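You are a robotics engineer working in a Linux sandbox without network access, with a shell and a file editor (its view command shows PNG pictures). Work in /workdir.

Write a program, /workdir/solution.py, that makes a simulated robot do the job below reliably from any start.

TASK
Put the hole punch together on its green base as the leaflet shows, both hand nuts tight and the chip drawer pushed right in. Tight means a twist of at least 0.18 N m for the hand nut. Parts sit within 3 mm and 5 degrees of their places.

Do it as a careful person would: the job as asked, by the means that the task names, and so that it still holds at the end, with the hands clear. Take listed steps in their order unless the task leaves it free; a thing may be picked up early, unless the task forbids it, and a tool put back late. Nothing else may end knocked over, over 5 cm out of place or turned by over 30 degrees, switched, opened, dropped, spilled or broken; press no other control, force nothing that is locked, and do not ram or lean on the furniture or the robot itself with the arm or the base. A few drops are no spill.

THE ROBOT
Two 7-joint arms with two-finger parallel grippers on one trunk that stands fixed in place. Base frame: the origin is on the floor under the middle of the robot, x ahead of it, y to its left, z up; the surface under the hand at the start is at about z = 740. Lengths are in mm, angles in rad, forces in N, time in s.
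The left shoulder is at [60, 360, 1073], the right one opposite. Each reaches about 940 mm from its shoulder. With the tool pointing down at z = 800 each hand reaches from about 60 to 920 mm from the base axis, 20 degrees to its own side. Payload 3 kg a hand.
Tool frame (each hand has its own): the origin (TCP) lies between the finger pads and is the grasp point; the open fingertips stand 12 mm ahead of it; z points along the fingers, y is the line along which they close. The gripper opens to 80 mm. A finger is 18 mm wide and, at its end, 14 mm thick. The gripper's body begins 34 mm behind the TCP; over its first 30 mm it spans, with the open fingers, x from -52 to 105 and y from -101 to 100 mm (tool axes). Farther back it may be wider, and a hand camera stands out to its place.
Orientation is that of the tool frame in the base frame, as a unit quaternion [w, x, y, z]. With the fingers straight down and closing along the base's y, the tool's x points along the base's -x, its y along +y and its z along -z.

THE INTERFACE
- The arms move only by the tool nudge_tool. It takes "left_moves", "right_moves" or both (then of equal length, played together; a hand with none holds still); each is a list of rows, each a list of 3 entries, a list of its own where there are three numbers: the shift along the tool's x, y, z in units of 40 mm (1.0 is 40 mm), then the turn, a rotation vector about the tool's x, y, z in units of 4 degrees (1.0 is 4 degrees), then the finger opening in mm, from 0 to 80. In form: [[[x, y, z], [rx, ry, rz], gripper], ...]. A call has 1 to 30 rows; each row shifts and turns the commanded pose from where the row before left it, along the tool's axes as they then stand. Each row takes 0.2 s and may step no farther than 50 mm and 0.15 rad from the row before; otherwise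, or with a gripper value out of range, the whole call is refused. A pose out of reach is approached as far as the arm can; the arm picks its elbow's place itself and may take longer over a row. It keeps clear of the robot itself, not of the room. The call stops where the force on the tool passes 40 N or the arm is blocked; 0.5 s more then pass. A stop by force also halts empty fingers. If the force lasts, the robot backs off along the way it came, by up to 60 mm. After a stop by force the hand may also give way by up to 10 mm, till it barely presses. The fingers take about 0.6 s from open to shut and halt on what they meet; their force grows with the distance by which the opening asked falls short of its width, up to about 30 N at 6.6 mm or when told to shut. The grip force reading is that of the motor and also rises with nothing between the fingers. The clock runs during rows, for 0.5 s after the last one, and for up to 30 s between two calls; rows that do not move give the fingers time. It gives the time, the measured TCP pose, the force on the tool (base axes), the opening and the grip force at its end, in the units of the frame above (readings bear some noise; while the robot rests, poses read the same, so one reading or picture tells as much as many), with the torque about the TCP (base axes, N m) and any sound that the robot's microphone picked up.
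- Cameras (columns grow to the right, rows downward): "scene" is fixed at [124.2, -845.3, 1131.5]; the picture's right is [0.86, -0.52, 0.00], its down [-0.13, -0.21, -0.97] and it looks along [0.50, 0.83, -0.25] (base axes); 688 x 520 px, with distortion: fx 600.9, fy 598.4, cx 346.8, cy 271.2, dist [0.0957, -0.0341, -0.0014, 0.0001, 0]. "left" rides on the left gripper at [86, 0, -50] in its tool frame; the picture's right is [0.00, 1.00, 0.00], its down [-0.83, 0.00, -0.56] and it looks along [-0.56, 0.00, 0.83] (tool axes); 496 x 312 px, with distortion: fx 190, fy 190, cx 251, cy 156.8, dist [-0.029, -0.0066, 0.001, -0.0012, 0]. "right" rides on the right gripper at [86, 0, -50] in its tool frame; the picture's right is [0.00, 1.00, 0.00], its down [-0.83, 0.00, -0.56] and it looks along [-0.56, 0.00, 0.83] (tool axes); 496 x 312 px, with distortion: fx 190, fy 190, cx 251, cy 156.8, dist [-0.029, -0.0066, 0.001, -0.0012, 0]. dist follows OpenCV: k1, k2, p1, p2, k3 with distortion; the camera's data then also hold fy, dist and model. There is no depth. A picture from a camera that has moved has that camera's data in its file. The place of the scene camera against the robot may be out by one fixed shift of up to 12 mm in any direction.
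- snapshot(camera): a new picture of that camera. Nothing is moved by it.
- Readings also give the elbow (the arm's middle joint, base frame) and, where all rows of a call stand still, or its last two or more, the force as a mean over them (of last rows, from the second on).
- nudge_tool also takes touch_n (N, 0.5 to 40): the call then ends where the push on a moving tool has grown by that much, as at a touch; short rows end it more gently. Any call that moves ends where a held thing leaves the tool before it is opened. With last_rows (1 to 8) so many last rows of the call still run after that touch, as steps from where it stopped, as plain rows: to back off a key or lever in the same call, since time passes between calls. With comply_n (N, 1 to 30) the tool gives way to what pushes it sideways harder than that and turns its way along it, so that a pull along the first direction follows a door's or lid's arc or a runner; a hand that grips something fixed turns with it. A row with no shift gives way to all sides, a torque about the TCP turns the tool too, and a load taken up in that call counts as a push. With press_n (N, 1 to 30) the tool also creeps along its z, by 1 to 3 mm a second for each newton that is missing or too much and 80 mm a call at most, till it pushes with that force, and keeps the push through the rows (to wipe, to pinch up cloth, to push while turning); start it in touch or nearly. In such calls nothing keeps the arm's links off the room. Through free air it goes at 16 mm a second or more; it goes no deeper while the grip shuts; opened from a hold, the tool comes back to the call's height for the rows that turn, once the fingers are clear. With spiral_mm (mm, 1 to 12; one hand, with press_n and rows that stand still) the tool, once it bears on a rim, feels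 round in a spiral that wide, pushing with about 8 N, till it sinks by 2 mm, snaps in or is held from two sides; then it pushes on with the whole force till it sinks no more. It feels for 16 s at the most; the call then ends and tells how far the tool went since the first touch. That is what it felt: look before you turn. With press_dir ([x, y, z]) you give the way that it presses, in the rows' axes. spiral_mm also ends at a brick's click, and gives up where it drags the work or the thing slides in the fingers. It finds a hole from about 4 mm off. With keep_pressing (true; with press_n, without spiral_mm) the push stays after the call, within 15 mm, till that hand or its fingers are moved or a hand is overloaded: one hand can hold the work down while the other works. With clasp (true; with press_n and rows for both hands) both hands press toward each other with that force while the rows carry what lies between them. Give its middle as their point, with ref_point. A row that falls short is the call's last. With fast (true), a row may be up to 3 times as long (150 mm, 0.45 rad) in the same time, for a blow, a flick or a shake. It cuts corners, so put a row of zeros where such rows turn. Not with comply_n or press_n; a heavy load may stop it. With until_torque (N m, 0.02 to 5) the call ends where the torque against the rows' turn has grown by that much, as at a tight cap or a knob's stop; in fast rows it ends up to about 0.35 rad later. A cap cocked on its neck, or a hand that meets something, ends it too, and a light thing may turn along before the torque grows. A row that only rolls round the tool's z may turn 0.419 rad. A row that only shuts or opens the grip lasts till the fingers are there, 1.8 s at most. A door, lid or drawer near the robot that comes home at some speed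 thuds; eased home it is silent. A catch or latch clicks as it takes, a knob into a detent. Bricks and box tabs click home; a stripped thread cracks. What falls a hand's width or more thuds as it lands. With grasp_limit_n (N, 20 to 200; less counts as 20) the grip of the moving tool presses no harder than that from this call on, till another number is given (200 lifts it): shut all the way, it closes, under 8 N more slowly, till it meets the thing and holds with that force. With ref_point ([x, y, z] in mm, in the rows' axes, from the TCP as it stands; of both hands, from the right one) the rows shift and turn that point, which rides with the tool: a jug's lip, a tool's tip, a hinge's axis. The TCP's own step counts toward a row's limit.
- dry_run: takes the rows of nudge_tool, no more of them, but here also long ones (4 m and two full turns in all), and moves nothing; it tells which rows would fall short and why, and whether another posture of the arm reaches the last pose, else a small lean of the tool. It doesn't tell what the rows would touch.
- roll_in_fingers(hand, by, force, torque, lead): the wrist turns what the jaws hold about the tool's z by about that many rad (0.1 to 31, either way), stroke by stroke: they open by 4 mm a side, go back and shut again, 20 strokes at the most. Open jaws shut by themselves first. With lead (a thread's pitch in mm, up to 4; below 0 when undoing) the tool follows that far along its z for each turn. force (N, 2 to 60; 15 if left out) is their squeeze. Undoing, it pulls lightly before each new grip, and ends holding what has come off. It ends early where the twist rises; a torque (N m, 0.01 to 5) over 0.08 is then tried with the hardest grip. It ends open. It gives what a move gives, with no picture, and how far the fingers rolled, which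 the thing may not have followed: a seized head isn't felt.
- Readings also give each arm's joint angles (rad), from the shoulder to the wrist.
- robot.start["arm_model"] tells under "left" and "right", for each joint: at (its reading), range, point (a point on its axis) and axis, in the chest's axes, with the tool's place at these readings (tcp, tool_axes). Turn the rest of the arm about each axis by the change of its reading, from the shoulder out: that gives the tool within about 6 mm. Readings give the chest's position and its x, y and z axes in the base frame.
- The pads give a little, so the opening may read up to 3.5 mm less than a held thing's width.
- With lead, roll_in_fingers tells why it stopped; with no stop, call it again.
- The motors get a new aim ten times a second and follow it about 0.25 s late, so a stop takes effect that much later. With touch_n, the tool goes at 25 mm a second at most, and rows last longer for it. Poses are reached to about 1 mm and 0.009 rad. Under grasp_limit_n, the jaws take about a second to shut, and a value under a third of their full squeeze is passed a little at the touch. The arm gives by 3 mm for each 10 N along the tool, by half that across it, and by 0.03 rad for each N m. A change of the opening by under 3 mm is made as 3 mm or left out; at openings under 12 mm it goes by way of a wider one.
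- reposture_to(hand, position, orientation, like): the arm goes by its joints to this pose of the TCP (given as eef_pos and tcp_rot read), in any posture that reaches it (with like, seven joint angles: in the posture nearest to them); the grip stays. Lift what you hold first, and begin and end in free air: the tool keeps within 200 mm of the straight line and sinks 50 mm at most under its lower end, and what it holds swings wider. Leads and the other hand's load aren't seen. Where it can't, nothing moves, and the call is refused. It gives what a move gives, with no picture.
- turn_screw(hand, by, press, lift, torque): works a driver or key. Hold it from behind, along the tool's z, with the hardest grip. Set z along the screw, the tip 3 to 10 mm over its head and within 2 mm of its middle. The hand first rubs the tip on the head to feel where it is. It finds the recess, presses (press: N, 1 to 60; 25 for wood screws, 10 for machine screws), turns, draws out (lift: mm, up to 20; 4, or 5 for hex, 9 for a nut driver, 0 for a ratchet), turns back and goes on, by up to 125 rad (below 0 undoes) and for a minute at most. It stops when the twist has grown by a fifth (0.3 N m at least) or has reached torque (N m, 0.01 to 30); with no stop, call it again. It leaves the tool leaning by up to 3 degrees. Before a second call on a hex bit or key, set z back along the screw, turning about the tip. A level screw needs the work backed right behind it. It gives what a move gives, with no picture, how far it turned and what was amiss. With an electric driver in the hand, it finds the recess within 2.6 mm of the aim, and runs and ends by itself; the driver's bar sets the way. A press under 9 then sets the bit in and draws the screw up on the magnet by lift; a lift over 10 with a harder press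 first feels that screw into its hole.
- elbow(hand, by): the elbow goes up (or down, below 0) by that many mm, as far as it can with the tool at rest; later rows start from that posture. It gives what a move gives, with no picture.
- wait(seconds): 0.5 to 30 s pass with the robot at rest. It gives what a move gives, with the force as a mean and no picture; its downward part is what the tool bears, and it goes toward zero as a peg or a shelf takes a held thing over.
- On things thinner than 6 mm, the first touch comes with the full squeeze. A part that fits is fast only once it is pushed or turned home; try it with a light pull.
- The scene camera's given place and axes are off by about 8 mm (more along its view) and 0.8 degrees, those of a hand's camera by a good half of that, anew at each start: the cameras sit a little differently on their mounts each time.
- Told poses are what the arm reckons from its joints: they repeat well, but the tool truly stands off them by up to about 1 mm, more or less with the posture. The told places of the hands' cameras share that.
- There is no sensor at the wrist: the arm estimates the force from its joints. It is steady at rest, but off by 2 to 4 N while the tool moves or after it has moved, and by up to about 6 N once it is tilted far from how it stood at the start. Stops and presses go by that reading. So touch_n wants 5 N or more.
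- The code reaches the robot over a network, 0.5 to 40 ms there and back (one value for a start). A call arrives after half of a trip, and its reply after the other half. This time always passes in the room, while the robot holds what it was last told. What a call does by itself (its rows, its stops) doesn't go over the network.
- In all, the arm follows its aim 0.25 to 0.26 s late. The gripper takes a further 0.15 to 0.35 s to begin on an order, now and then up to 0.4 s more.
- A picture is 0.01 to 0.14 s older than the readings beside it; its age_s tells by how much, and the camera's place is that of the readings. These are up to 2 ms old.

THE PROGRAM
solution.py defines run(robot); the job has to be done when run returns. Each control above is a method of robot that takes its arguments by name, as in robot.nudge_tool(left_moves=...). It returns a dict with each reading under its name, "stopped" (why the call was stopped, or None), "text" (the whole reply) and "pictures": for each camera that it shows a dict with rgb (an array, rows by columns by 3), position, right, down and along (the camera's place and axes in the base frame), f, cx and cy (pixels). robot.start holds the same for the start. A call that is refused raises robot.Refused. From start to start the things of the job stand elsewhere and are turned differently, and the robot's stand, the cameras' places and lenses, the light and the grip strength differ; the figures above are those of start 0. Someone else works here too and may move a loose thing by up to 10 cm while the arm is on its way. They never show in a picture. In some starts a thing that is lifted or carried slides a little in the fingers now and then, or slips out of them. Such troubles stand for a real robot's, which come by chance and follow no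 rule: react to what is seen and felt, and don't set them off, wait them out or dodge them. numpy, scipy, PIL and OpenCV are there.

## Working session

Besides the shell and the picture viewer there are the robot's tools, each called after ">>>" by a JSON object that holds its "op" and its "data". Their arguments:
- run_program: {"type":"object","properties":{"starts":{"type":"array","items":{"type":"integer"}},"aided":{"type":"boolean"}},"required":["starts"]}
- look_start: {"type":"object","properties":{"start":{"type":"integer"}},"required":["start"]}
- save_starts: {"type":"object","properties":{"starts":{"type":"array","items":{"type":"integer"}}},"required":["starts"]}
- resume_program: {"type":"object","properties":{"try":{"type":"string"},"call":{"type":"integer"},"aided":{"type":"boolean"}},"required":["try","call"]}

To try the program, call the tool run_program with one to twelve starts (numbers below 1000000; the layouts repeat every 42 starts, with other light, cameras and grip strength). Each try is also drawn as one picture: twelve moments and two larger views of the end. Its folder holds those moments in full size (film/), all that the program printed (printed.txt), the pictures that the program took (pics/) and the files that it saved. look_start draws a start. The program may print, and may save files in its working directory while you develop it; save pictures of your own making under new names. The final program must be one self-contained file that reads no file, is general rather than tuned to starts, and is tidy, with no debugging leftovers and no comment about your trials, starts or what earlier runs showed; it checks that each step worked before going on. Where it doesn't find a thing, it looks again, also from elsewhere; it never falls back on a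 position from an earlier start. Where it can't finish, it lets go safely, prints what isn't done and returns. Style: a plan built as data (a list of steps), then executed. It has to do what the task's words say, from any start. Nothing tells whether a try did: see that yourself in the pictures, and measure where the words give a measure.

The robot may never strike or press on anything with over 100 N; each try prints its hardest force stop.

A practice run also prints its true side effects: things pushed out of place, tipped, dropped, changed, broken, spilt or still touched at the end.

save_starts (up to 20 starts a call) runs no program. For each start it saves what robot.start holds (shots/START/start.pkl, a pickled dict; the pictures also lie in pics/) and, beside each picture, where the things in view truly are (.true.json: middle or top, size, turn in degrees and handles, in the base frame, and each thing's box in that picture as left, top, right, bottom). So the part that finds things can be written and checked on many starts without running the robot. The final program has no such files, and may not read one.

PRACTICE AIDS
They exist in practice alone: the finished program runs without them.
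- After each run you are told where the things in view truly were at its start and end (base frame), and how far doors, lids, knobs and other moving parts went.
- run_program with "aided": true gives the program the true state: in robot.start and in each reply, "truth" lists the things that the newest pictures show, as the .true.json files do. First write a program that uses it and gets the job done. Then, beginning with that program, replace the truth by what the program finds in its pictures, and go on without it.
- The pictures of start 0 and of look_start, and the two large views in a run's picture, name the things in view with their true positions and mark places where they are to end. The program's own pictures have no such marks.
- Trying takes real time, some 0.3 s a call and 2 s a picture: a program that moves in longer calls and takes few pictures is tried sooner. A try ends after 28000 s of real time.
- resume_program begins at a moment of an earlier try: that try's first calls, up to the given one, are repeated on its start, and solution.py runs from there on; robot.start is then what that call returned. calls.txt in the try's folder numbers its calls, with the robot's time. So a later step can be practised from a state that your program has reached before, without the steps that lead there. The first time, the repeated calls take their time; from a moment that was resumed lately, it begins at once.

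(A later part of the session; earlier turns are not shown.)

```bash
cd /workdir && cat src/45_find.py src/50_room.py src/55_plan.py
```

```text
# ---------------------------------------------------------------- finding things

class Area:
    """A level grid over a part of the table; rows run along x, columns along y."""

    def __init__(self, low, high, step=2.0):
        self.low, self.high, self.step = np.array(low[:2], float), np.array(high[:2], float), step
        self.grid = np.mgrid[low[0]:high[0]:step, low[1]:high[1]:step, 0:1][..., 0].transpose(1, 2, 0).copy()

    def level(self, height):
        return self.grid + height * Z

    def cells(self, points):
        return np.round((points[..., :2] - self.low) / self.step).astype(np.int32)

    def cover(self, image, points, value):
        """Paints the convex hull of the points."""
        cv2.fillConvexPoly(image, cv2.convexHull(np.ascontiguousarray(self.cells(points)[:, ::-1])), value)

    def seen(self, view, colour, height, known):
        """How well each cell at that height goes with the colour in a view, and what the view's word weighs."""
        eye = view.camera[:3, 3]
        local = apply(inverse(view.camera), self.level(height)).astype(np.float32)
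        pixels = view.pixels(local)
        weight = sample(view.open_pixels(), pixels)
        for thing in known:
            for solid in thing.kind.solids:
                corners = apply(thing.pose, solid.corners)
                if corners[:, 2].max() > height:
                    corners[:, 2] = corners[:, 2].clip(height, eye[2] - 10)
                    self.cover(weight, eye + (corners - eye) * (eye[2] - height) / (eye[2] - corners[:, 2:]), 0)
        nearness = 200 / np.sqrt(local[..., 0] ** 2 + local[..., 1] ** 2 + local[..., 2] ** 2)
        return sample(view.likeness(colour), pixels), weight * nearness ** 3

    def blend(self, views, colour, height, known):
        shares, weights = np.array([self.seen(view, colour, height, known) for view in views]).transpose(1, 0, 2, 3)
        return (shares * weights).sum(axis=0) / (weights.sum(axis=0) + 0.02)


def resting(kind, tilt, lift):
    """The pose of a thing that rests with its middle over the origin."""
    pose = spin(X, tilt) @ shift(*-kind.middle)
    return shift(0, 0, TABLE + lift + kind.fringe - apply(pose, kind.points)[:, 2].min()) @ pose


def guesses(kind, views, area, known, count, lifts):
    """The poses at which the kind's cross-section goes best with the colours seen from above."""
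    area = Area(area.low, area.high, 4.0 if kind.radius > 50 else 2.0)
    found, span = [], area.step * np.ceil(kind.radius / area.step + 3)
    around = Area([-span, -span], [span + 1, span + 1], area.step)
    for tilt, lift in itertools.product(kind.lies, lifts):
        rest = resting(kind, tilt, lift)
        height = TABLE + lift + 4 if tilt else min(apply(rest, kind.solids[0].corners)[:, 2].max() - 2, TABLE + lift + 44)
        shares = area.blend(views, kind.colour, height, known)
        yaws = [0] if kind.round and tilt % 180 == 0 else range(0, 360, 6 if kind.radius > 50 else 12)
        best, best_yaw = np.zeros_like(shares), np.zeros_like(shares)
        for yaw in yaws:
            gaps = Solids([(spin(Z, yaw) @ rest, kind.solids)]).gaps(around.level(height).reshape(-1, 3))
            inside, ring = gaps < 0, (gaps > 1) & (gaps < 3 * area.step)
            stencil = np.float32(inside / inside.sum() - ring / ring.sum()).reshape(around.grid.shape[:2])
            scores = signal.fftconvolve(shares, stencil[::-1, ::-1], "same")
            best_yaw[scores > best] = yaw
            best = np.maximum(best, scores)
        peaks = (best > 0.22) & (best == ndimage.maximum_filter(best, int(kind.radius / area.step) | 1))
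        found += [(score, shift(*place) @ spin(Z, yaw) @ rest)
                  for score, place, yaw in zip(best[peaks], area.grid[peaks], best_yaw[peaks])]
    return [Thing(kind, pose) for _, pose in sorted(found, key=lambda guess: -guess[0])[:count]]


def visible_points(thing, view, others):
    """The pixels of those of the thing's inner points that a view shows, and their share of all."""
    points = apply(thing.pose, thing.kind.core)
    pixels = view.project(points)
    shown = view.shows(pixels) & ~others.crossed(points, view.camera[:3, 3])
    return pixels[shown], shown.mean()


def best_views(thing, views, others, count=4):
    blockers = solids_of(others)
    merits = np.array([visible_points(thing, view, blockers)[1] ** 2 / np.linalg.norm(thing.middle - view.camera[:3, 3])
                       for view in views])
    return [views[i] for i in np.argsort(-merits)[:count] if merits[i] > 0.25 * merits.max()]


def colour_fill(thing, views, others):
    """The share of the thing's place that has its colour; less where it is hardly seen."""
    blockers, filled, weights = solids_of(others), 0.0, 0.2
    for view in views:
        pixels, share = visible_points(thing, view, blockers)
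        weight = share * (200 / np.linalg.norm(thing.middle - view.camera[:3, 3])) ** 2
        if share:
            filled += weight * sample(view.likeness(thing.kind.colour), pixels[None]).mean()
            weights += weight
    return filled / weights


def neighbours(thing, things):
    return [other for other in things if other is not thing
            and np.linalg.norm(other.middle - thing.middle) < other.kind.radius + thing.kind.radius + 70]


def confirm(guess, views, known, spread=(4, 4, 2, 4, 4, 5), reaches=(8, 5, 3, 2)):
    """The guess fitted to the best views; its support then tells both edges and colour."""
    others = neighbours(guess, known)
    thing = fit(guess, best_views(guess, views, others), others, spread, reaches)
    thing.support *= colour_fill(thing, views, others) ** 2
    if thing.kind is PIN:
        paper = solids_of([other for other in others if other.kind.name == "leaflet"])
        thing.support *= 1 - 0.8 * (paper.gaps(apply(thing.pose, PIN.core)) < 9).mean()
    return thing


def likelier(expected, free):
    """The fit that keeps to what is expected, unless the free one is clearly the better."""
    return free if free.support > 1.25 * expected.support + 0.05 else expected


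def rested(thing, views, known):
    """The thing fitted anew as it would rest on a level top, if it is about there."""
    kind, axis = thing.kind, thing.pose[:3, 2]
    tilt = min(kind.lies, key=lambda tilt: abs(tilt - thing.tilt))
    height = min((apply(resting(kind, tilt, lift), kind.middle)[2] for lift in kind.lifts),
                 key=lambda height: abs(height - thing.middle[2]))
    if abs(tilt - thing.tilt) > 10 or abs(height - thing.middle[2]) > 5:
        return thing
    turn = turn_vector(swing(axis, apply(spin(unit(np.cross(Z, axis)), tilt), Z) if tilt % 180 else Z * np.sign(axis[2])))
    level = Thing(kind, nudged(thing.pose, np.r_[0, 0, height - thing.middle[2], turn], kind.middle))
    return likelier(confirm(level, views, known, (2, 2, 0.1, 0.05, 0.05, 3), (5, 3, 2)), thing)


def clashes(thing, things, share=0.15):
    return (solids_of(neighbours(thing, things)).gaps(apply(thing.pose, thing.kind.core)) < 0).mean() > share


def search(kind, views, area, known, count, lifts):
    """Up to so many things of a kind that aren't known yet, the best supported first."""
    found = []
    for guess in guesses(kind, views, area, known, 25 * count if kind is PIN else 3 * count + 5, lifts):
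        sure = [thing for thing in found if thing.support > 0.25]
        if len(sure) < count and not clashes(guess, known + sure, 0.3) \
                and colour_fill(guess, views, neighbours(guess, known + sure)) > (0.5 if kind is PIN else 0.35):
            tried = found + [confirm(Thing(kind, nudged(guess.pose, np.r_[0, 0, 0, turn], kind.middle)), views, known)
                             for turn in [(0, 0, 0), *kind.lookalikes]]
            found = []
            for thing in sorted(tried, key=lambda t: -t.support):
                if thing.support > 0.05 and not clashes(thing, known + found):
                    found.append(thing)
    return [rested(thing, views, known) for thing in found[:count]]


def find_clutter(views, area, known):
    """Stand-ins for the larger things on the table that are no part of the punch.

    Those that reach the back of the area are taken for leaflets on their stands, the others for loaded trays.
    """
    bare = np.zeros(area.grid.shape[:2], np.float32)
    for view in views:
        share, weight = area.seen(view, "table", TABLE, [])
        bare = np.maximum(bare, cv2.blur(share * (weight > 0.03), (3, 3)))
    for thing in known:
        for solid in thing.kind.solids:
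            area.cover(bare, apply(thing.pose, solid.corners), 1)
    covered = ndimage.binary_opening(bare < 0.6, np.ones((11, 11)))
    covered |= ndimage.binary_closing(covered, np.ones((9, 9)))
    labels, count = ndimage.label(covered)
    clutter = []
    for region in (labels == label for label in range(1, count + 1)):
        points = area.grid[region][:, :2]
        if region[-1].any():
            columns = np.flatnonzero(region.any(axis=0))
            front = area.grid[region.argmax(axis=0)[columns], columns]
            nearest = front[front[:, 0] <= np.percentile(front[:, 0], 60), :2]
            line = cv2.fitLine(np.float32(nearest), cv2.DIST_L1, 0, 0.01, 0.01)[:, 0]
            pose = shift(*line[2:], TABLE) @ spin(Z, bearing(line) % 180 - 180)
            local = apply(inverse(pose), front)
            ends = local[np.abs(local[:, 1]) < 20, 0]
            sides = ends.min() - 4, ends.max() + 4
            sheet, lip = box(sides, (0, 340), (-100, 5), "steel"), box(sides, (-3, 30), (0, 16), "steel")
            sheet.pose = spin(X, 55) @ sheet.pose
            clutter.append(Thing(Kind("leaflet", [sheet, lip], pitch=30), pose))
        elif len(points) * area.step ** 2 > 1500:
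            middle, size, yaw = cv2.minAreaRect(np.float32(points))
            tiers = [box(*np.outer(np.maximum(np.array(size) - inset, 10), [-0.5, 0.5]), (0, height), "wood")
                     for inset, height in ((6, 8), (44, 33))]
            clutter.append(Thing(Kind("tray", tiers, pitch=30), shift(*middle, TABLE) @ spin(Z, yaw)))
    return clutter


# ---------------------------------------------------------------- room to move

def skin(solids, pitch):
    """Points on the faces of these solids."""
    points = np.concatenate([solid.filling(pitch) for solid in solids])
    return points[Solids([(np.eye(4), solids)]).gaps(points) > -0.1]


BODY = skin([box((-21, 21), (-103, 103), (-47, -33)), box((-33, 33), (-103, 103), (-110, -47)),
             box((-54, -28), (-20, 20), (-83, -45)), box((77, 113), (-20, 20), (-86, -45)),
             box((30, 95), (-12, 12), (-135, -72)), rod(0, 0, 100, (-170, -110))], 7)
FINGER = skin([box((-9.5, 9.5), (0, 15.5), (-4, 12)), box((-10, 10), (0, 21), (-13, -4)),
               box((-11, 11), (0, 27), (-36, -13))], 2.5)
BALL = unit(skin([box((-1, 1), (-1, 1), (-1, 1))], 0.6))


def fingers(opening):
    finger = FINGER + Y * opening / 2
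    return np.concatenate([finger, finger * [1, -1, 1]])


def spread_over(poses, points):
    return points @ poses[:, :3, :3].transpose(0, 2, 1) + poses[:, None, :3, 3]


def forearms(arm, joints):
    """Points on the wrist and the forearm, for each posture."""
    points = arm.forward(joints)[1]
    elbow, wrist = points[:, None, 3], points[:, None, 5]
    return np.concatenate([wrist + share * (elbow - wrist) + radius * BALL
                           for share, radius in ((0, 80), (0.2, 75), (0.45, 60), (0.7, 60))], axis=1)


class Relief:
    """The height of what stands on the table, widened by each of the margins."""
    LOW, SIZE = np.array([200, -800]), np.array([1000, 1600])

    def __init__(self, things):
        self.tops = np.full((*self.SIZE, len(MARGINS)), TABLE, np.float32)
        for thing in things:
            corner, tops = thing.tops
            low, high = np.maximum(corner - self.LOW, 0), np.minimum(corner - self.LOW + tops.shape[:2], self.SIZE)
            if (high > low).all():
                window = self.tops[low[0]:high[0], low[1]:high[1]]
                skip = low - corner + self.LOW
                np.maximum(window, tops[skip[0]:, skip[1]:][:len(window), :window.shape[1]], out=window)

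    def shortfall(self, points):
        """For each set of points and each margin: how far the set would have to rise to be clear."""
        cells = (points[..., :2] - self.LOW + 0.5).astype(int).clip(0, self.SIZE - 1)
        return (self.tops[cells[..., 0], cells[..., 1]] - points[..., 2:].astype(np.float32)).max(axis=-2)

    def room(self, points):
        """For each set of points: how many of the margins it keeps."""
        return (self.shortfall(points) < 0).sum(axis=-1)

    def clearings(self, points):
        """For each set of points: its least level distance from anything that stands on the table."""
        free = ndimage.distance_transform_edt(self.tops[::4, ::4, 1] <= TABLE) * 4
        cells = ((points[..., :2] - self.LOW) / 4 + 0.5).astype(int).clip(0, np.array(free.shape) - 1)
        return free[cells[..., 0], cells[..., 1]].min(axis=-1)


def arch(start, end, points, relief, winding=0):
    """A path from start to end that takes the tool's points over everything in between."""
    line = np.array([start, *interpolate(start, end, 35, winding)])
    level = (line[:, 2, 3] + relief.shortfall(spread_over(line, points))[:, -1]).max() + 12
    line[:, 2, 3] = line[:, 2, 3].clip(level)
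    return [*interpolate(start, line[0], 35), *line, line[-1], *interpolate(line[-1], end, 25), end]


# ---------------------------------------------------------------- ways to take and give

@dataclass
class Grip:
    """A family of ways to hold a part that lies with a certain tilt.

    The pads' lowest corner reaches past the anchor by the bite. In each list the first is the best.
    Its use is to "fit" the part, to "lift" it to a better place only, or to "drag" it a little way.
    """
    kind: Kind
    tilt: float
    use: str
    anchors: list
    width: float
    bites: tuple
    yaws: tuple
    pitches: tuple = (0, 15, -15, 30, -30)
    cost: float = 0.0


def askew(yaws, *angles):
    return [yaw + side * angle for angle in angles for yaw in yaws for side in (-1, 1)]


ALONG, ACROSS = (90, 270), (0, 180)
GRIPS = [
    Grip(DIE, 0, "fit", [(x, 0, 6) for x in (0, 10, -10, 20, -20)], 44, (9, 4.7), ACROSS),
    Grip(DIE, 0, "drag", [(x, 0, 6) for x in (40, -40, 70, -70, 80, -80)], 44, (9, 4.7), ACROSS, (0, 15, -15)),
    Grip(SPACER, 0, "fit", [(0, 0, 5)], 20, (8, 3.9), (90,)),
    Grip(GUIDE, 0, "fit", [(0, 0, 18)], 44, (5.8,), ACROSS, (0,)),
    Grip(GUIDE, 0, "drag", [(x, 0, 18) for x in (75, -75)], 44, (5.8,), ACROSS, (0,)),
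    Grip(NUT, 0, "fit", [(0, 0, 16)], 30, (10, 6, 3.5), (90,)),
    Grip(NUT, 90, "lift", [(0, 0, 8)], 30, (10,), ALONG, (45, 35)),
    Grip(SPRING, 0, "fit", [(0, 0, 26)], 12, (12, 7), (90,)),
    Grip(SPRING, 0, "lift", [(0, y, 26) for y in (5, -5, 7.5, -7.5)], 12, (14, 7), (90,), cost=1),
    Grip(SPRING, 90, "fit", [(0, 0, 21), (0, 0, 5)], 12, (4.3, 3), ALONG, (35, 42, 28, 50)),
    Grip(SPRING, 90, "lift", [(0, 0, z) for z in (13, 21, 5, 27, -1)], 12, (4.3, 3), ALONG, (0, 15, -15, 30, -30, 45, -45)),
    Grip(SPRING, 90, "lift", [(x, 0, 13) for x in (0, 5, -5)], 26, (4.3, 3), ACROSS, (0,), cost=1),
    Grip(PIN, 0, "fit", [(0, 0, 49)], 14, (12, 7), (90,)),
    Grip(PIN, 90, "fit", [(0, 0, 44.5)], 14, (5.5, 4), ALONG, (35, 42, 28, 50, 21)),
    Grip(PIN, 90, "lift", [(0, 0, z) for z in (44.5, 40, 50)], 14, (5.5, 4, 2), ALONG),
    Grip(PIN, 90, "lift", [(0, 0, z) for z in (27, 20, 12)], 6, (3.6, 2.3, 1.2), ALONG, cost=1),
    Grip(PIN, 90, "lift", [(0, 0, 44.5)], 17, (5.5, 4), askew(ALONG, 18, 36), (0, 15, -15), cost=2),
    Grip(PIN, 90, "lift", [(x, 0, 24.5) for x in (0, 4, -4)], 50, (4.2, 3), ACROSS, (0, 15, -15), cost=3),
    Grip(PIN, 90, "lift", [(x, 0, 24.5) for x in (0, 3, -3)], 51, (4.2, 3), askew(ACROSS, 9, 18), (0, 15, -15), cost=4),
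    Grip(PIN, 90, "lift", [(x, 7, 44.5) for x in (0, 3, -3, 6, -6)], 9, (4,), ACROSS, (0, 10, -10), cost=3),
    Grip(PIN, 180, "lift", [(0, 0, 44.5)], 14, (3.5,), (90,), (42, -42)),
    Grip(BAR, 0, "fit", [(0, 0, 38)], 35, (20, 14), range(0, 360, 30)),
    Grip(DRAWER, 0, "fit", [(0, -33, 16), (0, -37, 16)], 24, (13.5,), ALONG),
]
TURNS = np.array([spin(Z, yaw) for yaw in range(0, 360, 15)])
PLAYS = {6.0: 0.0, 4.0: 0.8, 2.5: 2.5}
PLAYS_TO_LET_GO = {**PLAYS, 1.4: 3.5}
ROOM_COSTS = np.array([np.inf, 7, 3, 1, 0, 0])


@dataclass
class Hold:
    """Where the tool is in the frame of the part."""
    tool: np.ndarray
    width: float
    cost: float
    use: str


@dataclass
class Stance:
    """A hand at one end of a transfer; 'choice' tells which of the offered poses it is."""
    hand: Hand
    tool: np.ndarray
    joints: np.ndarray
    opening: float
    cost: float
    choice: int


@dataclass
class Transfer:
    thing: Thing
    hold: Hold
    take: Stance
    give: Stance
    goal: np.ndarray


def squared(thing):
    """The thing stood straight if it nearly is; a lying round thing is rolled until its x is level."""
    axis, pose = thing.pose[:3, 2], thing.pose
    if thing.tilt < (5 if thing.kind.round else 1.5):
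        pose = nudged(pose, np.r_[0, 0, 0, turn_vector(swing(axis, Z))], thing.kind.middle)
    elif thing.kind.round and 45 < thing.tilt < 135:
        across = unit(np.cross(Z, axis))
        pose = pose_of(pose[:3, 3], [across, np.cross(axis, across), axis])
    return Thing(thing.kind, pose, thing.support)


def rolls_of(thing):
    """The poses that are all the same to a round thing that stands."""
    return thing.pose @ TURNS if thing.kind.round and not 45 < thing.tilt < 135 else thing.pose[None]


def holds(thing, uses):
    tilt = 90 * round(thing.tilt / 90)
    upward = spin(X, -thing.tilt if tilt == 90 else tilt)
    own, found = Solids([(np.eye(4), thing.kind.solids)]), []
    for grip in (grip for grip in GRIPS if grip.kind is thing.kind and grip.tilt == tilt and grip.use in uses):
        for anchor, bite, yaw, pitch in itertools.product(grip.anchors, grip.bites, grip.yaws, grip.pitches):
            corner = 12 * np.cos(np.radians(pitch)) + 9.5 * abs(np.sin(np.radians(pitch)))
            tool = shift(*anchor) @ upward @ spin(Z, yaw) @ shift(z=corner - bite) @ spin(Y, pitch) @ DOWN
            cost = grip.anchors.index(anchor) / 2 + 2 * grip.bites.index(bite) + abs(pitch - grip.pitches[0]) / 12
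            if own.gaps(apply(tool, fingers(grip.width + 6))).min() > 0.4:
                found.append(Hold(tool, grip.width, grip.cost + cost, grip.use))
    return sorted(found, key=lambda hold: hold.cost)


def stances(hands, tools, width, relief, plays=PLAYS):
    """For each hand that can stand at one of these poses: its best stance. Where it has missed before costs more."""
    choices = np.flatnonzero(tools[:, 2, 2] < -0.42)
    room = np.full(len(choices), len(MARGINS))
    for points in (fingers(width), BODY):
        room = np.minimum(room, relief.room(spread_over(tools[choices], points)))
        choices, room = choices[room > 0], room[room > 0]
    costs = np.array([cost + ROOM_COSTS[np.minimum(room, relief.room(spread_over(tools[choices], fingers(width + 2 * play))))]
                      for play, cost in plays.items()])
    usable = np.isfinite(costs.min(axis=0))
    choices, costs, best = choices[usable], costs[:, usable], {}
    for hand in hands if len(choices) else ():
        joints, slack = hand.arm.postures(tools[choices])
        arms = forearms(hand.arm, joints)
        across = -np.sign(hand.arm.shoulder[1]) * arms[:, :len(BALL), 1].mean(axis=1)
        totals = costs.min(axis=0) + 9 * (0.5 - slack).clip(0) + (across / 100).clip(0) + 0.3 * np.abs(joints[:, 4])
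        for miss in hand.misses:
            totals += 4 * (np.abs(tools[choices] - miss) < [0.4, 0.4, 0.4, 12]).all(axis=(1, 2))
        totals[(slack < 0.08) | (across > 260) | (relief.room(arms) < len(MARGINS) - 1)] = np.inf
        i = totals.argmin()
        if np.isfinite(totals[i]):
            opening = width + 2 * list(plays)[costs[:, i].argmin()]
            best[hand] = Stance(hand, tools[choices[i]], joints[i], opening, totals[i], choices[i])
    return best


def letting_go(goals, kind, hold, height=0.0):
    """The tool's poses for leaving a part at these goals: high enough to keep the fingers off the ground."""
    tools = goals @ hold.tool
    ground = spread_over(goals, kind.points)[..., 2].min(axis=1)
    lowest = spread_over(tools, fingers(hold.width)[fingers(0)[:, 2] > 11])[..., 2].min(axis=1)
    tools[:, 2, 3] += np.maximum(height, ground + 1.2 - lowest)
    return tools


def transfer(hands, thing, goals, relief, uses, height=0.0):
    """The cheapest way to take the thing to one of the goals, if there is any."""
    thing, best = squared(thing), None
    poses = rolls_of(thing)
    for hold in holds(thing, uses):
        if hold.cost + 0.7 > cost_of(best):
            break
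        takes = stances(hands, poses @ hold.tool, hold.width, relief)
        if not takes:
            continue
        gives = stances(takes, letting_go(goals, thing.kind, hold, height), hold.width, relief, PLAYS_TO_LET_GO)
        ways = [Transfer(Thing(thing.kind, poses[takes[hand].choice]), hold, takes[hand], give, goals[give.choice])
                for hand, give in gives.items()]
        best = min([best, *ways], key=cost_of)
    return best


def cost_of(way):
    return way.hold.cost + way.take.cost + way.give.cost if way else 99.0


def likes_of(kind, seat):
    """The poses at which a part fills a seat."""
    flipped = [seat @ shift(z=26) @ spin(X, 180) @ TURNS] if kind is SPRING else []
    return np.concatenate([seat @ TURNS, *flipped]) if kind.round else seat[None]


def free_places(kind, tilt, base, relief):
    """Resting poses on bare table in front of the base and beside it, the most open and handy first."""
    rest = resting(kind, tilt, 0)
    rests = rest[None] if kind.round and not tilt else TURNS[::2] @ rest
    spots = apply(base.pose, np.mgrid[-300:301:25, -250:1:25, 0:1].reshape(3, -1).T)[:, :2]
    places = np.concatenate([shift(*spot) @ rests for spot in spots])
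    clearings = relief.clearings(spread_over(places, kind.core[:60]))
    merits = np.minimum(clearings, 55) - 0.15 * np.linalg.norm(places[:, :2, 3] - [480, 0], axis=1)
    order = np.argsort(-merits)
    return places[order[clearings[order] > 20]]


def lift_aside(hands, thing, tilt, base, relief, onward):
    """A transfer to a free place, and its cost together with that of going onward from there."""
    places = free_places(thing.kind, tilt, base, relief)
    best, upright = (np.inf, None), thing.kind.round and not tilt
    for _ in range(6):
        way = len(places) and transfer(hands, thing, likes_of(thing.kind, places[0]) if upright else places[:30],
                                       relief, ("fit", "lift"))
        if not way:
            break
        later = onward(Thing(thing.kind, way.goal))
        best = min(best, (cost_of(way) + later, way), key=lambda pair: pair[0])
        if later < 3.5:
            break
        turned = np.linalg.norm(turn_vector(places @ inverse(way.goal)), axis=1) > 40
        places = places[(np.linalg.norm(places[:, :3, 3] - way.goal[:3, 3], axis=1) > 90) | turned & (not upright)]
    return best


def drag_aside(hands, thing, relief, onward):
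    """A short level shift of the thing, and its cost together with that of going onward from there."""
    best = np.inf, None
    for x, y in ((0, 25), (0, -25), (0, 45), (0, -45), (60, 0), (-60, 0)):
        passed = np.array([thing.pose @ shift(x * share, y * share) for share in (0.3, 0.65, 1)])
        if relief.room(spread_over(passed, thing.kind.points) + 3 * Z).min() > 0:
            way = transfer(hands, thing, passed[-1:], relief, ("drag",))
            if way:
                best = min(best, (cost_of(way) + onward(Thing(thing.kind, way.goal)) + 3, way), key=lambda pair: pair[0])
    return best
```

```bash
cd /workdir && cat src/60_steps.py src/70_motion.py
```

```text
# ---------------------------------------------------------------- the leaflet

@dataclass
class Step:
    """One step of the plan. Seats are places in the frame of the base.

    A part comes in along 'way', lined up with the part 'on'. It first meets that part 'mouth' short of its
    seat, where it must be within 'play' of its line. The rim of its tightest hole lies 'rim' beyond the mouth.
    It gets so many tries for each grip, and is let go 'drop' short of its seat.
    """
    words: str
    action: str
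    kind: Kind = None
    seats: tuple = ()
    on: Kind = BASE
    mouth: float = 0.0
    rim: float = 0.0
    drop: float = 0.0
    play: float = 0.6
    way: tuple = (0, 0, -1)
    tries: int = 2


PLAN = [
    Step("find the base and the parts", "survey"),
    Step("lay the die plate over the studs", "fit", DIE, [(0, 0, 28)], mouth=42),
    Step("drop a spacer on each stud", "fit", SPACER, [(x, y, 34) for x, y in STUDS], mouth=36),
    Step("move parts away that the punch would shut in", "make_room"),
    Step("set the guide block on the spacers", "fit", GUIDE, [(0, 0, 39)], mouth=31),
    Step("start a hand nut on each stud", "fit", NUT, [(x, y, 64) for x, y in STUDS], mouth=6),
    Step("turn both hand nuts tight", "tighten", NUT, [(x, y, 57) for x, y in STUDS]),
    Step("stand a spring in each counterbore", "fit", SPRING, [(x, y, 53) for x, y in ROW], GUIDE, mouth=4),
    Step("put a pin through each spring", "fit", PIN, [(x, y, 39) for x, y in ROW], GUIDE, mouth=40, rim=26, drop=10, tries=1),
    Step("slip the press bar over the posts", "fit", BAR, [(0, -10, 88)], GUIDE, mouth=21),
    Step("start the chip drawer in its slot", "fit", DRAWER, [(0, -52, 1)], mouth=40, play=0.8, way=(0, 1, 0)),
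    Step("push the chip drawer right in", "push_home", DRAWER, [(0, -22, 2)]),
]
FITTING = {step.kind: step for step in PLAN if step.action == "fit"}
STOCK = {BOARD: 1, DIE: 1, GUIDE: 1, REST: 1, BAR: 1, DRAWER: 1, NUT: 2, SPACER: 2, SPRING: 4, PIN: 4}


def kinds_before(kind):
    return list(itertools.takewhile(lambda other: other is not kind, FITTING))


class Unfinished(Exception):
    """The job cannot go on."""


class Bench:
    """What stands on the table, and the choice of the next thing to move."""

    def __init__(self, hands):
        self.hands, self.base = hands, None
        self.things, self.seated = [], []

    def loose(self, *kinds):
        return [thing for thing in self.things if thing.kind in (kinds or FITTING) and thing not in self.seated]

    def without(self, *things):
        return [thing for thing in self.things if thing not in things]

    def replace(self, old, new):
        self.things = self.without(old) + ([new] if new else [])
        self.seated = [thing for thing in self.seated if thing is not old]

    def enter_seated(self, old, kind, seat):
        self.replace(old, Thing(kind, seat))
        self.seated.append(self.things[-1])

    def doubted(self, thing):
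        """Whether the hands have missed a loose thing so often that it may be something else."""
        misses = [miss for hand in self.hands for miss in hand.misses if np.linalg.norm(miss[:3, 3] - thing.middle) < 35]
        return len(misses) > 1 and thing in self.loose()

    def seats(self, step):
        return [self.base.pose @ shift(*seat) for seat in step.seats]

    def free_seats(self, step):
        taken = [thing.pose for thing in self.seated if thing.kind is step.kind]
        return [seat for seat in self.seats(step) if all(abs((inverse(seat) @ pose)[0, 3]) > 10 for pose in taken)]

    def fitting(self, thing, relief):
        """The best way to put the thing straight into a free seat. Inner seats go first, for their room."""
        step = FITTING[thing.kind]
        seats = self.free_seats(step)
        innermost = min(distance(seat, self.base.pose) for seat in seats)
        goals = [likes_of(step.kind, seat) for seat in seats if distance(seat, self.base.pose) < innermost + 1]
        return transfer(self.hands, thing, np.concatenate(goals), relief, ("fit",), step.drop)

    def at_its_turn(self, thing):
        """The relief as it will be when the thing is to be fitted."""
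        earlier = kinds_before(thing.kind)
        built = [Thing(kind, seat) for kind in earlier for seat in self.free_seats(FITTING[kind])]
        return Relief(self.without(*self.loose(*earlier, thing.kind)) + built)

    def moving_aside(self, thing, others, freeing=None):
        """The best way to bring the thing to a place from which it can be fitted, and the cost of it all.

        With 'freeing' it must also leave room to take that other thing.
        """
        relief, later = Relief(others), self.at_its_turn(thing)

        def onward(moved):
            blocked = freeing and not self.can_take(freeing, [other for other in others if other is not freeing] + [moved])
            return cost_of(self.fitting(moved, later)) + 99 * bool(blocked)

        options = []
        for tilt in [tilt for tilt in thing.kind.lies if tilt == thing.kind.lies[0] or tilt == 90]:
            options.append(lift_aside(self.hands, thing, tilt, self.base, relief, onward))
            if options[-1][0] < 25:
                return options[-1]
        return min(*options, drag_aside(self.hands, thing, relief, onward), key=lambda pair: pair[0])

    def can_take(self, thing, others):
        thing, relief = squared(thing), Relief(others)
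        return any(stances(self.hands, rolls_of(thing) @ hold.tool, hold.width, relief) for hold in holds(thing, ("fit", "lift")))

    def next_move(self, step):
        """A loose part of this step, or one that is in its way; how to move it; and whether that fits it."""
        parts = self.loose(step.kind)
        ways = [self.fitting(part, Relief(self.without(part))) for part in parts]
        options = [(cost_of(way), part, way, True) for part, way in zip(parts, ways)]
        for part in parts if min(map(cost_of, ways)) > 8 else ():
            cost, way = self.moving_aside(part, self.without(part))
            options.append((cost + 3, part, way, False))
            for other in neighbours(part, self.loose()) if min(option[0] for option in options) > 12 else ():
                if self.can_take(part, self.without(part, other)) and not self.can_take(part, self.without(part)):
                    cost, way = self.moving_aside(other, self.without(other), freeing=part)
                    options.append((cost + 6, other, way, False))
        cost, *best = min(options, key=lambda option: option[0])
        return best if cost < 99 else None

    def early_move(self, part):
        """A way to move the part aside now, if it would be hard to take once the punch has grown."""
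        later = cost_of(self.fitting(part, self.at_its_turn(part)))
        cost, way = self.moving_aside(part, self.without(part)) if later > 6 else (0, None)
        return way if cost + 3 < later else None


# ---------------------------------------------------------------- getting about and looking

# Places of the camera: to the right of the base, behind it and above the table; then yaw and lean.
SURVEY = {
    "right": [(20, -200, 220, 0, 20), (0, -100, 170, 0, -15), (100, 0, 190, 80, 5), (20, 110, 220, 170, 22),
              (300, 30, 230, 90, 15), (250, -200, 220, 0, 20), (430, -170, 250, 0, 20), (330, 60, 240, -60, 10)],
    "left": [(-20, -200, 220, 0, 20), (0, -100, 170, 0, -15), (-100, 0, 190, -80, 5), (-20, 110, 220, -170, 22),
             (-300, 30, 230, -90, 15), (-250, -200, 230, 0, 15), (-200, 0, 240, 60, 10)],
}
AROUND = [(0, -90, 210, 0, -5), (90, 20, 200, 80, 0), (-90, 20, 200, -80, 0)]
FRONT = [(45, -140, 175, 15, -15), (-45, -140, 175, -15, -15)]
PERCHES = (28, 34, 57)
LEAST_SUPPORT = 0.11


class Scout(Bench):
    """Moves the hands about the table and keeps track of what is on it."""

    def __init__(self, hands):
        super().__init__(hands)
        self.just_seen = []

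    def drawn_in(self, hand, pose):
        """A pose high up and well within reach, in the same direction from the shoulder."""
        out = (pose[:3, 3] - hand.arm.shoulder) * [1, 1, 0]
        return placed(pose, hand.arm.shoulder * [1, 1, 0] + unit(out) * 480 + Z * max(1000, pose[2, 3]))

    def glide(self, hand, target, joints, points, relief):
        """Goes over everything to the target if the arm gets there in about that posture; else gives None."""
        for winding in (0, 1, -1):
            path = arch(hand.pose, target, points, relief, winding)
            passed = hand.arm.track(hand.joints, path)
            if passed is not None and (joints is None or np.abs(passed[-1] - joints).max() < 0.7) \
                    and relief.room(forearms(hand.arm, passed)).min() > 0:
                return hand.follow(path)
        return None

    def travel(self, hand, target, joints=None):
        """Takes a hand and its load to the target, with the other hand out of the way; tells whether it got there."""
        for other in self.hands:
            if other is not hand:
                self.park(other)
        return self.go(hand, target, joints)

    def go(self, hand, target, joints=None):
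        points = np.concatenate([BODY, fingers(hand.width), fingers(max(hand.opening, hand.width)),
                                 *([apply(hand.load.pose, hand.load.kind.points)] if hand.load else [])])
        relief = Relief(self.things)
        joints = hand.arm.postures(target[None])[0][0] if joints is None else joints
        arrived = self.glide(hand, target, joints, points, relief)
        if arrived is None:
            note("reposture", hand.side, hand.joints, joints)  #D
            if self.glide(hand, self.drawn_in(hand, hand.pose), None, points, relief) is None:
                hand.rise(max(10, 950 - hand.pose[2, 3]))
            halfway = self.drawn_in(hand, target)
            way_in = hand.arm.track(joints, interpolate(target, halfway, 35))
            hand.reposture(halfway, joints if way_in is None else way_in[-1])
            arrived = not hand.stopped and self.glide(hand, target, None, points, relief)
        if not arrived or distance(hand.pose, target) > 3: note("travel", arrived, hand.stopped, hand.pose[:3, 3], target[:3, 3])  #D
        return bool(arrived) and distance(hand.pose, target) < 8

    def park(self, hand):
        parked = shift(380, np.sign(hand.arm.shoulder[1]) * 480, 1080) @ DOWN
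        if distance(hand.pose, parked) > 40:
            self.go(hand, parked)

    def look_from(self, hand, centre, places):
        """Pictures from places around a point of the table, as near to them as the arm gets."""
        views, relief, hand.opening = [], Relief(self.things), 80.0
        for right, back, height, yaw, lean in places:
            tool = shift(centre[0] + back, centre[1] - right, TABLE + height) @ spin(Z, yaw) @ spin(Y, lean) @ DOWN
            tool = tool @ shift(*-hand.mount[:3, 3])
            inward = unit((hand.arm.shoulder - tool[:3, 3]) * [1, 1, 0])
            tools = np.array([shift(*inward * way) @ tool for way in range(0, 300, 15)])
            tools[:, 2, 3] += (relief.shortfall(spread_over(tools, np.r_[BODY, fingers(80)]))[:, -1] + 15).clip(0)
            joints, slack = hand.arm.postures(tools)
            usable = np.flatnonzero((slack > 0.12) & (relief.room(forearms(hand.arm, joints)) == len(MARGINS)))
            if len(usable) and self.travel(hand, tools[usable[0]], joints[usable[0]]):
                views.append(hand.look())
        return views

    def look_all_over(self, centre):
        return [view for hand in reversed(self.hands) for view in self.look_from(hand, centre, SURVEY[hand.side])]

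    def whole_table(self):
        return Area(self.base.pose[:3, 3] - [330, 570, 0], self.base.pose[:3, 3] + [300, 560, 0])

    def find_base(self, views):
        """The base, as well as cameras that aren't calibrated yet can tell, with its slot toward the robot."""
        guessed = guesses(BASE, views, Area((350, -450), (950, 450)), [], 3, BASE.lifts)
        found = [confirm(guess, views, [], (8, 8, 0, 0, 0, 5)) for guess in guessed]
        if not found:
            return None
        pose = max(found, key=lambda base: base.support).pose
        pose[2, 3] = TABLE
        return Thing(BASE, pose if pose[0, 1] > 0 else pose @ spin(Z, 180))

    def survey(self, _step):
        views = [hand.look() for hand in self.hands]
        for _ in range(3):
            guess = self.find_base(views)
            centre = guess.middle if guess else np.array([620, 0, TABLE])
            views = self.look_all_over(centre)
            for hand in self.hands:
                hand.learn_table([view for view in views if view.hand is hand])
            guess = self.find_base(views)
            if guess and np.linalg.norm((guess.middle - centre)[:2]) < 40:
                self.base = calibrate(guess, views)
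                note("base", self.base.pose[:3, 3], bearing(self.base.pose[:3, 0]), self.base.support)  #D
                if self.base.support > 0.2:
                    self.things = [self.base]
                    return self.take_stock(views, self.whole_table(), first=True)
        raise Unfinished("the green base was not found")

    def refit(self, thing, views, others, spread=(2, 2, 0.7, 2, 2, 4), least=LEAST_SUPPORT):
        """The thing where the views show it now, or None if it is no longer about there."""
        seen = rested(confirm(thing, views, others, spread), views, others)
        note("  refit", thing.kind.name, "%.2f" % seen.support, seen.middle, seen.middle - thing.middle, "tilt %.0f" % seen.tilt)  #D
        return seen if seen.support > least else None

    def sits(self, kind, seat, views, others, least=LEAST_SUPPORT):
        """Whether the views show a thing of that kind in the seat."""
        seen = confirm(Thing(kind, seat), views, others, (1, 1, 1.5, 1.5, 1.5, 1), (6, 3, 2))
        note("  sits", kind.name, "%.2f" % seen.support, seen.middle, seen.middle - apply(seat, kind.middle), "tilt %.0f" % seen.tilt)  #D
        return seen.support > least and np.linalg.norm(seen.middle - apply(seat, kind.middle)) < 2.8 and seen.tilt < 7

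    def shown(self, thing, views):
        """How many times over the nearer views show the thing."""
        blockers = solids_of(neighbours(thing, self.things))
        return sum(visible_points(thing, view, blockers)[1] for view in views
                   if np.linalg.norm(thing.middle - view.camera[:3, 3]) < 330)

    def missing(self, kind):
        return STOCK[kind] - sum(thing.kind is kind and not self.doubted(thing) for thing in self.things)

    def take_stock(self, views, area, first=False, least=LEAST_SUPPORT):
        """Checks the loose things that the views show well, and looks in the area for all that are missing."""
        before = list(self.things)
        for thing in self.loose():
            if self.shown(thing, views) > 1.2:
                self.replace(thing, self.refit(thing, views, self.without(thing), least=0.7 * least))
        for kind in STOCK:
            if first and kind is NUT:
                self.things += find_clutter(views, area, self.things)
            if kind in FITTING and not first and not any(self.free_seats(FITTING[other]) for other in kinds_before(kind)):
                self.look_at_seats(FITTING[kind], views, least)
            on_base = Area(self.base.middle - [50, 115, 0], self.base.middle + [50, 115, 0])
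            for where, lifts in [(area, kind.lifts)] + [(on_base, PERCHES)] * (kind in FITTING and not first):
                if self.missing(kind) > 0:
                    found = search(kind, views, where, self.things, self.missing(kind), lifts)
                    note("  found", kind.name, self.missing(kind), lifts, *[(t.middle.round(), round(t.support, 2)) for t in found])  #D
                    self.things += [thing for thing in found if thing.support > least]
        self.just_seen = self.without(*before)

    def look_at_seats(self, step, views, least):
        """Takes note of parts that sit in seats thought to be free."""
        for seat in self.free_seats(step):
            there = next((thing for thing in self.loose(step.kind) if np.linalg.norm(thing.middle - apply(seat, step.kind.middle)) < 8), None)
            if (there or self.missing(step.kind) > 0) and self.sits(step.kind, seat, views, self.without(there), least):
                self.enter_seated(there, step.kind, seat)

    def nearest_hand(self, point):
        return min(self.hands, key=lambda hand: np.linalg.norm(hand.arm.shoulder - point))

    def look_around(self, point, places=AROUND):
        note("look_around", point)  #D
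        self.take_stock(self.look_from(self.nearest_hand(point), point, places), Area(point - 170, point + 170))

    def look_for(self, kind):
        """Looks all over the table for a missing part, from ever other places and with ever less doubt."""
        views = []
        for offset, least in (((0, 0, 0), LEAST_SUPPORT), ((-90, 70, 0), 0.08), ((40, -80, 0), 0.055)):
            note("look_for", kind.name)  #D
            views += self.look_all_over(self.base.middle + offset)
            self.take_stock(views, self.whole_table(), least=least)
            if self.missing(kind) <= 0 or not all(map(self.doubted, self.loose(kind))):
                break

    def row_stands(self):
        """Looks at the springs and pins from the front; those that are gone from their seats are looked for."""
        views, fallen = [], [thing for thing in self.seated if thing.kind in (SPRING, PIN)]
        for places in (FRONT, AROUND):
            if fallen:
                views += self.look_from(self.nearest_hand(self.base.middle), self.base.middle, places)
                fallen = [thing for thing in fallen if not self.sits(thing.kind, thing.pose, views, self.without(thing), 0.07)]
        for thing in fallen:
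            self.replace(thing, None)
        if fallen:
            self.take_stock(views, Area(self.base.middle - 200, self.base.middle + 200))
        return not fallen
```

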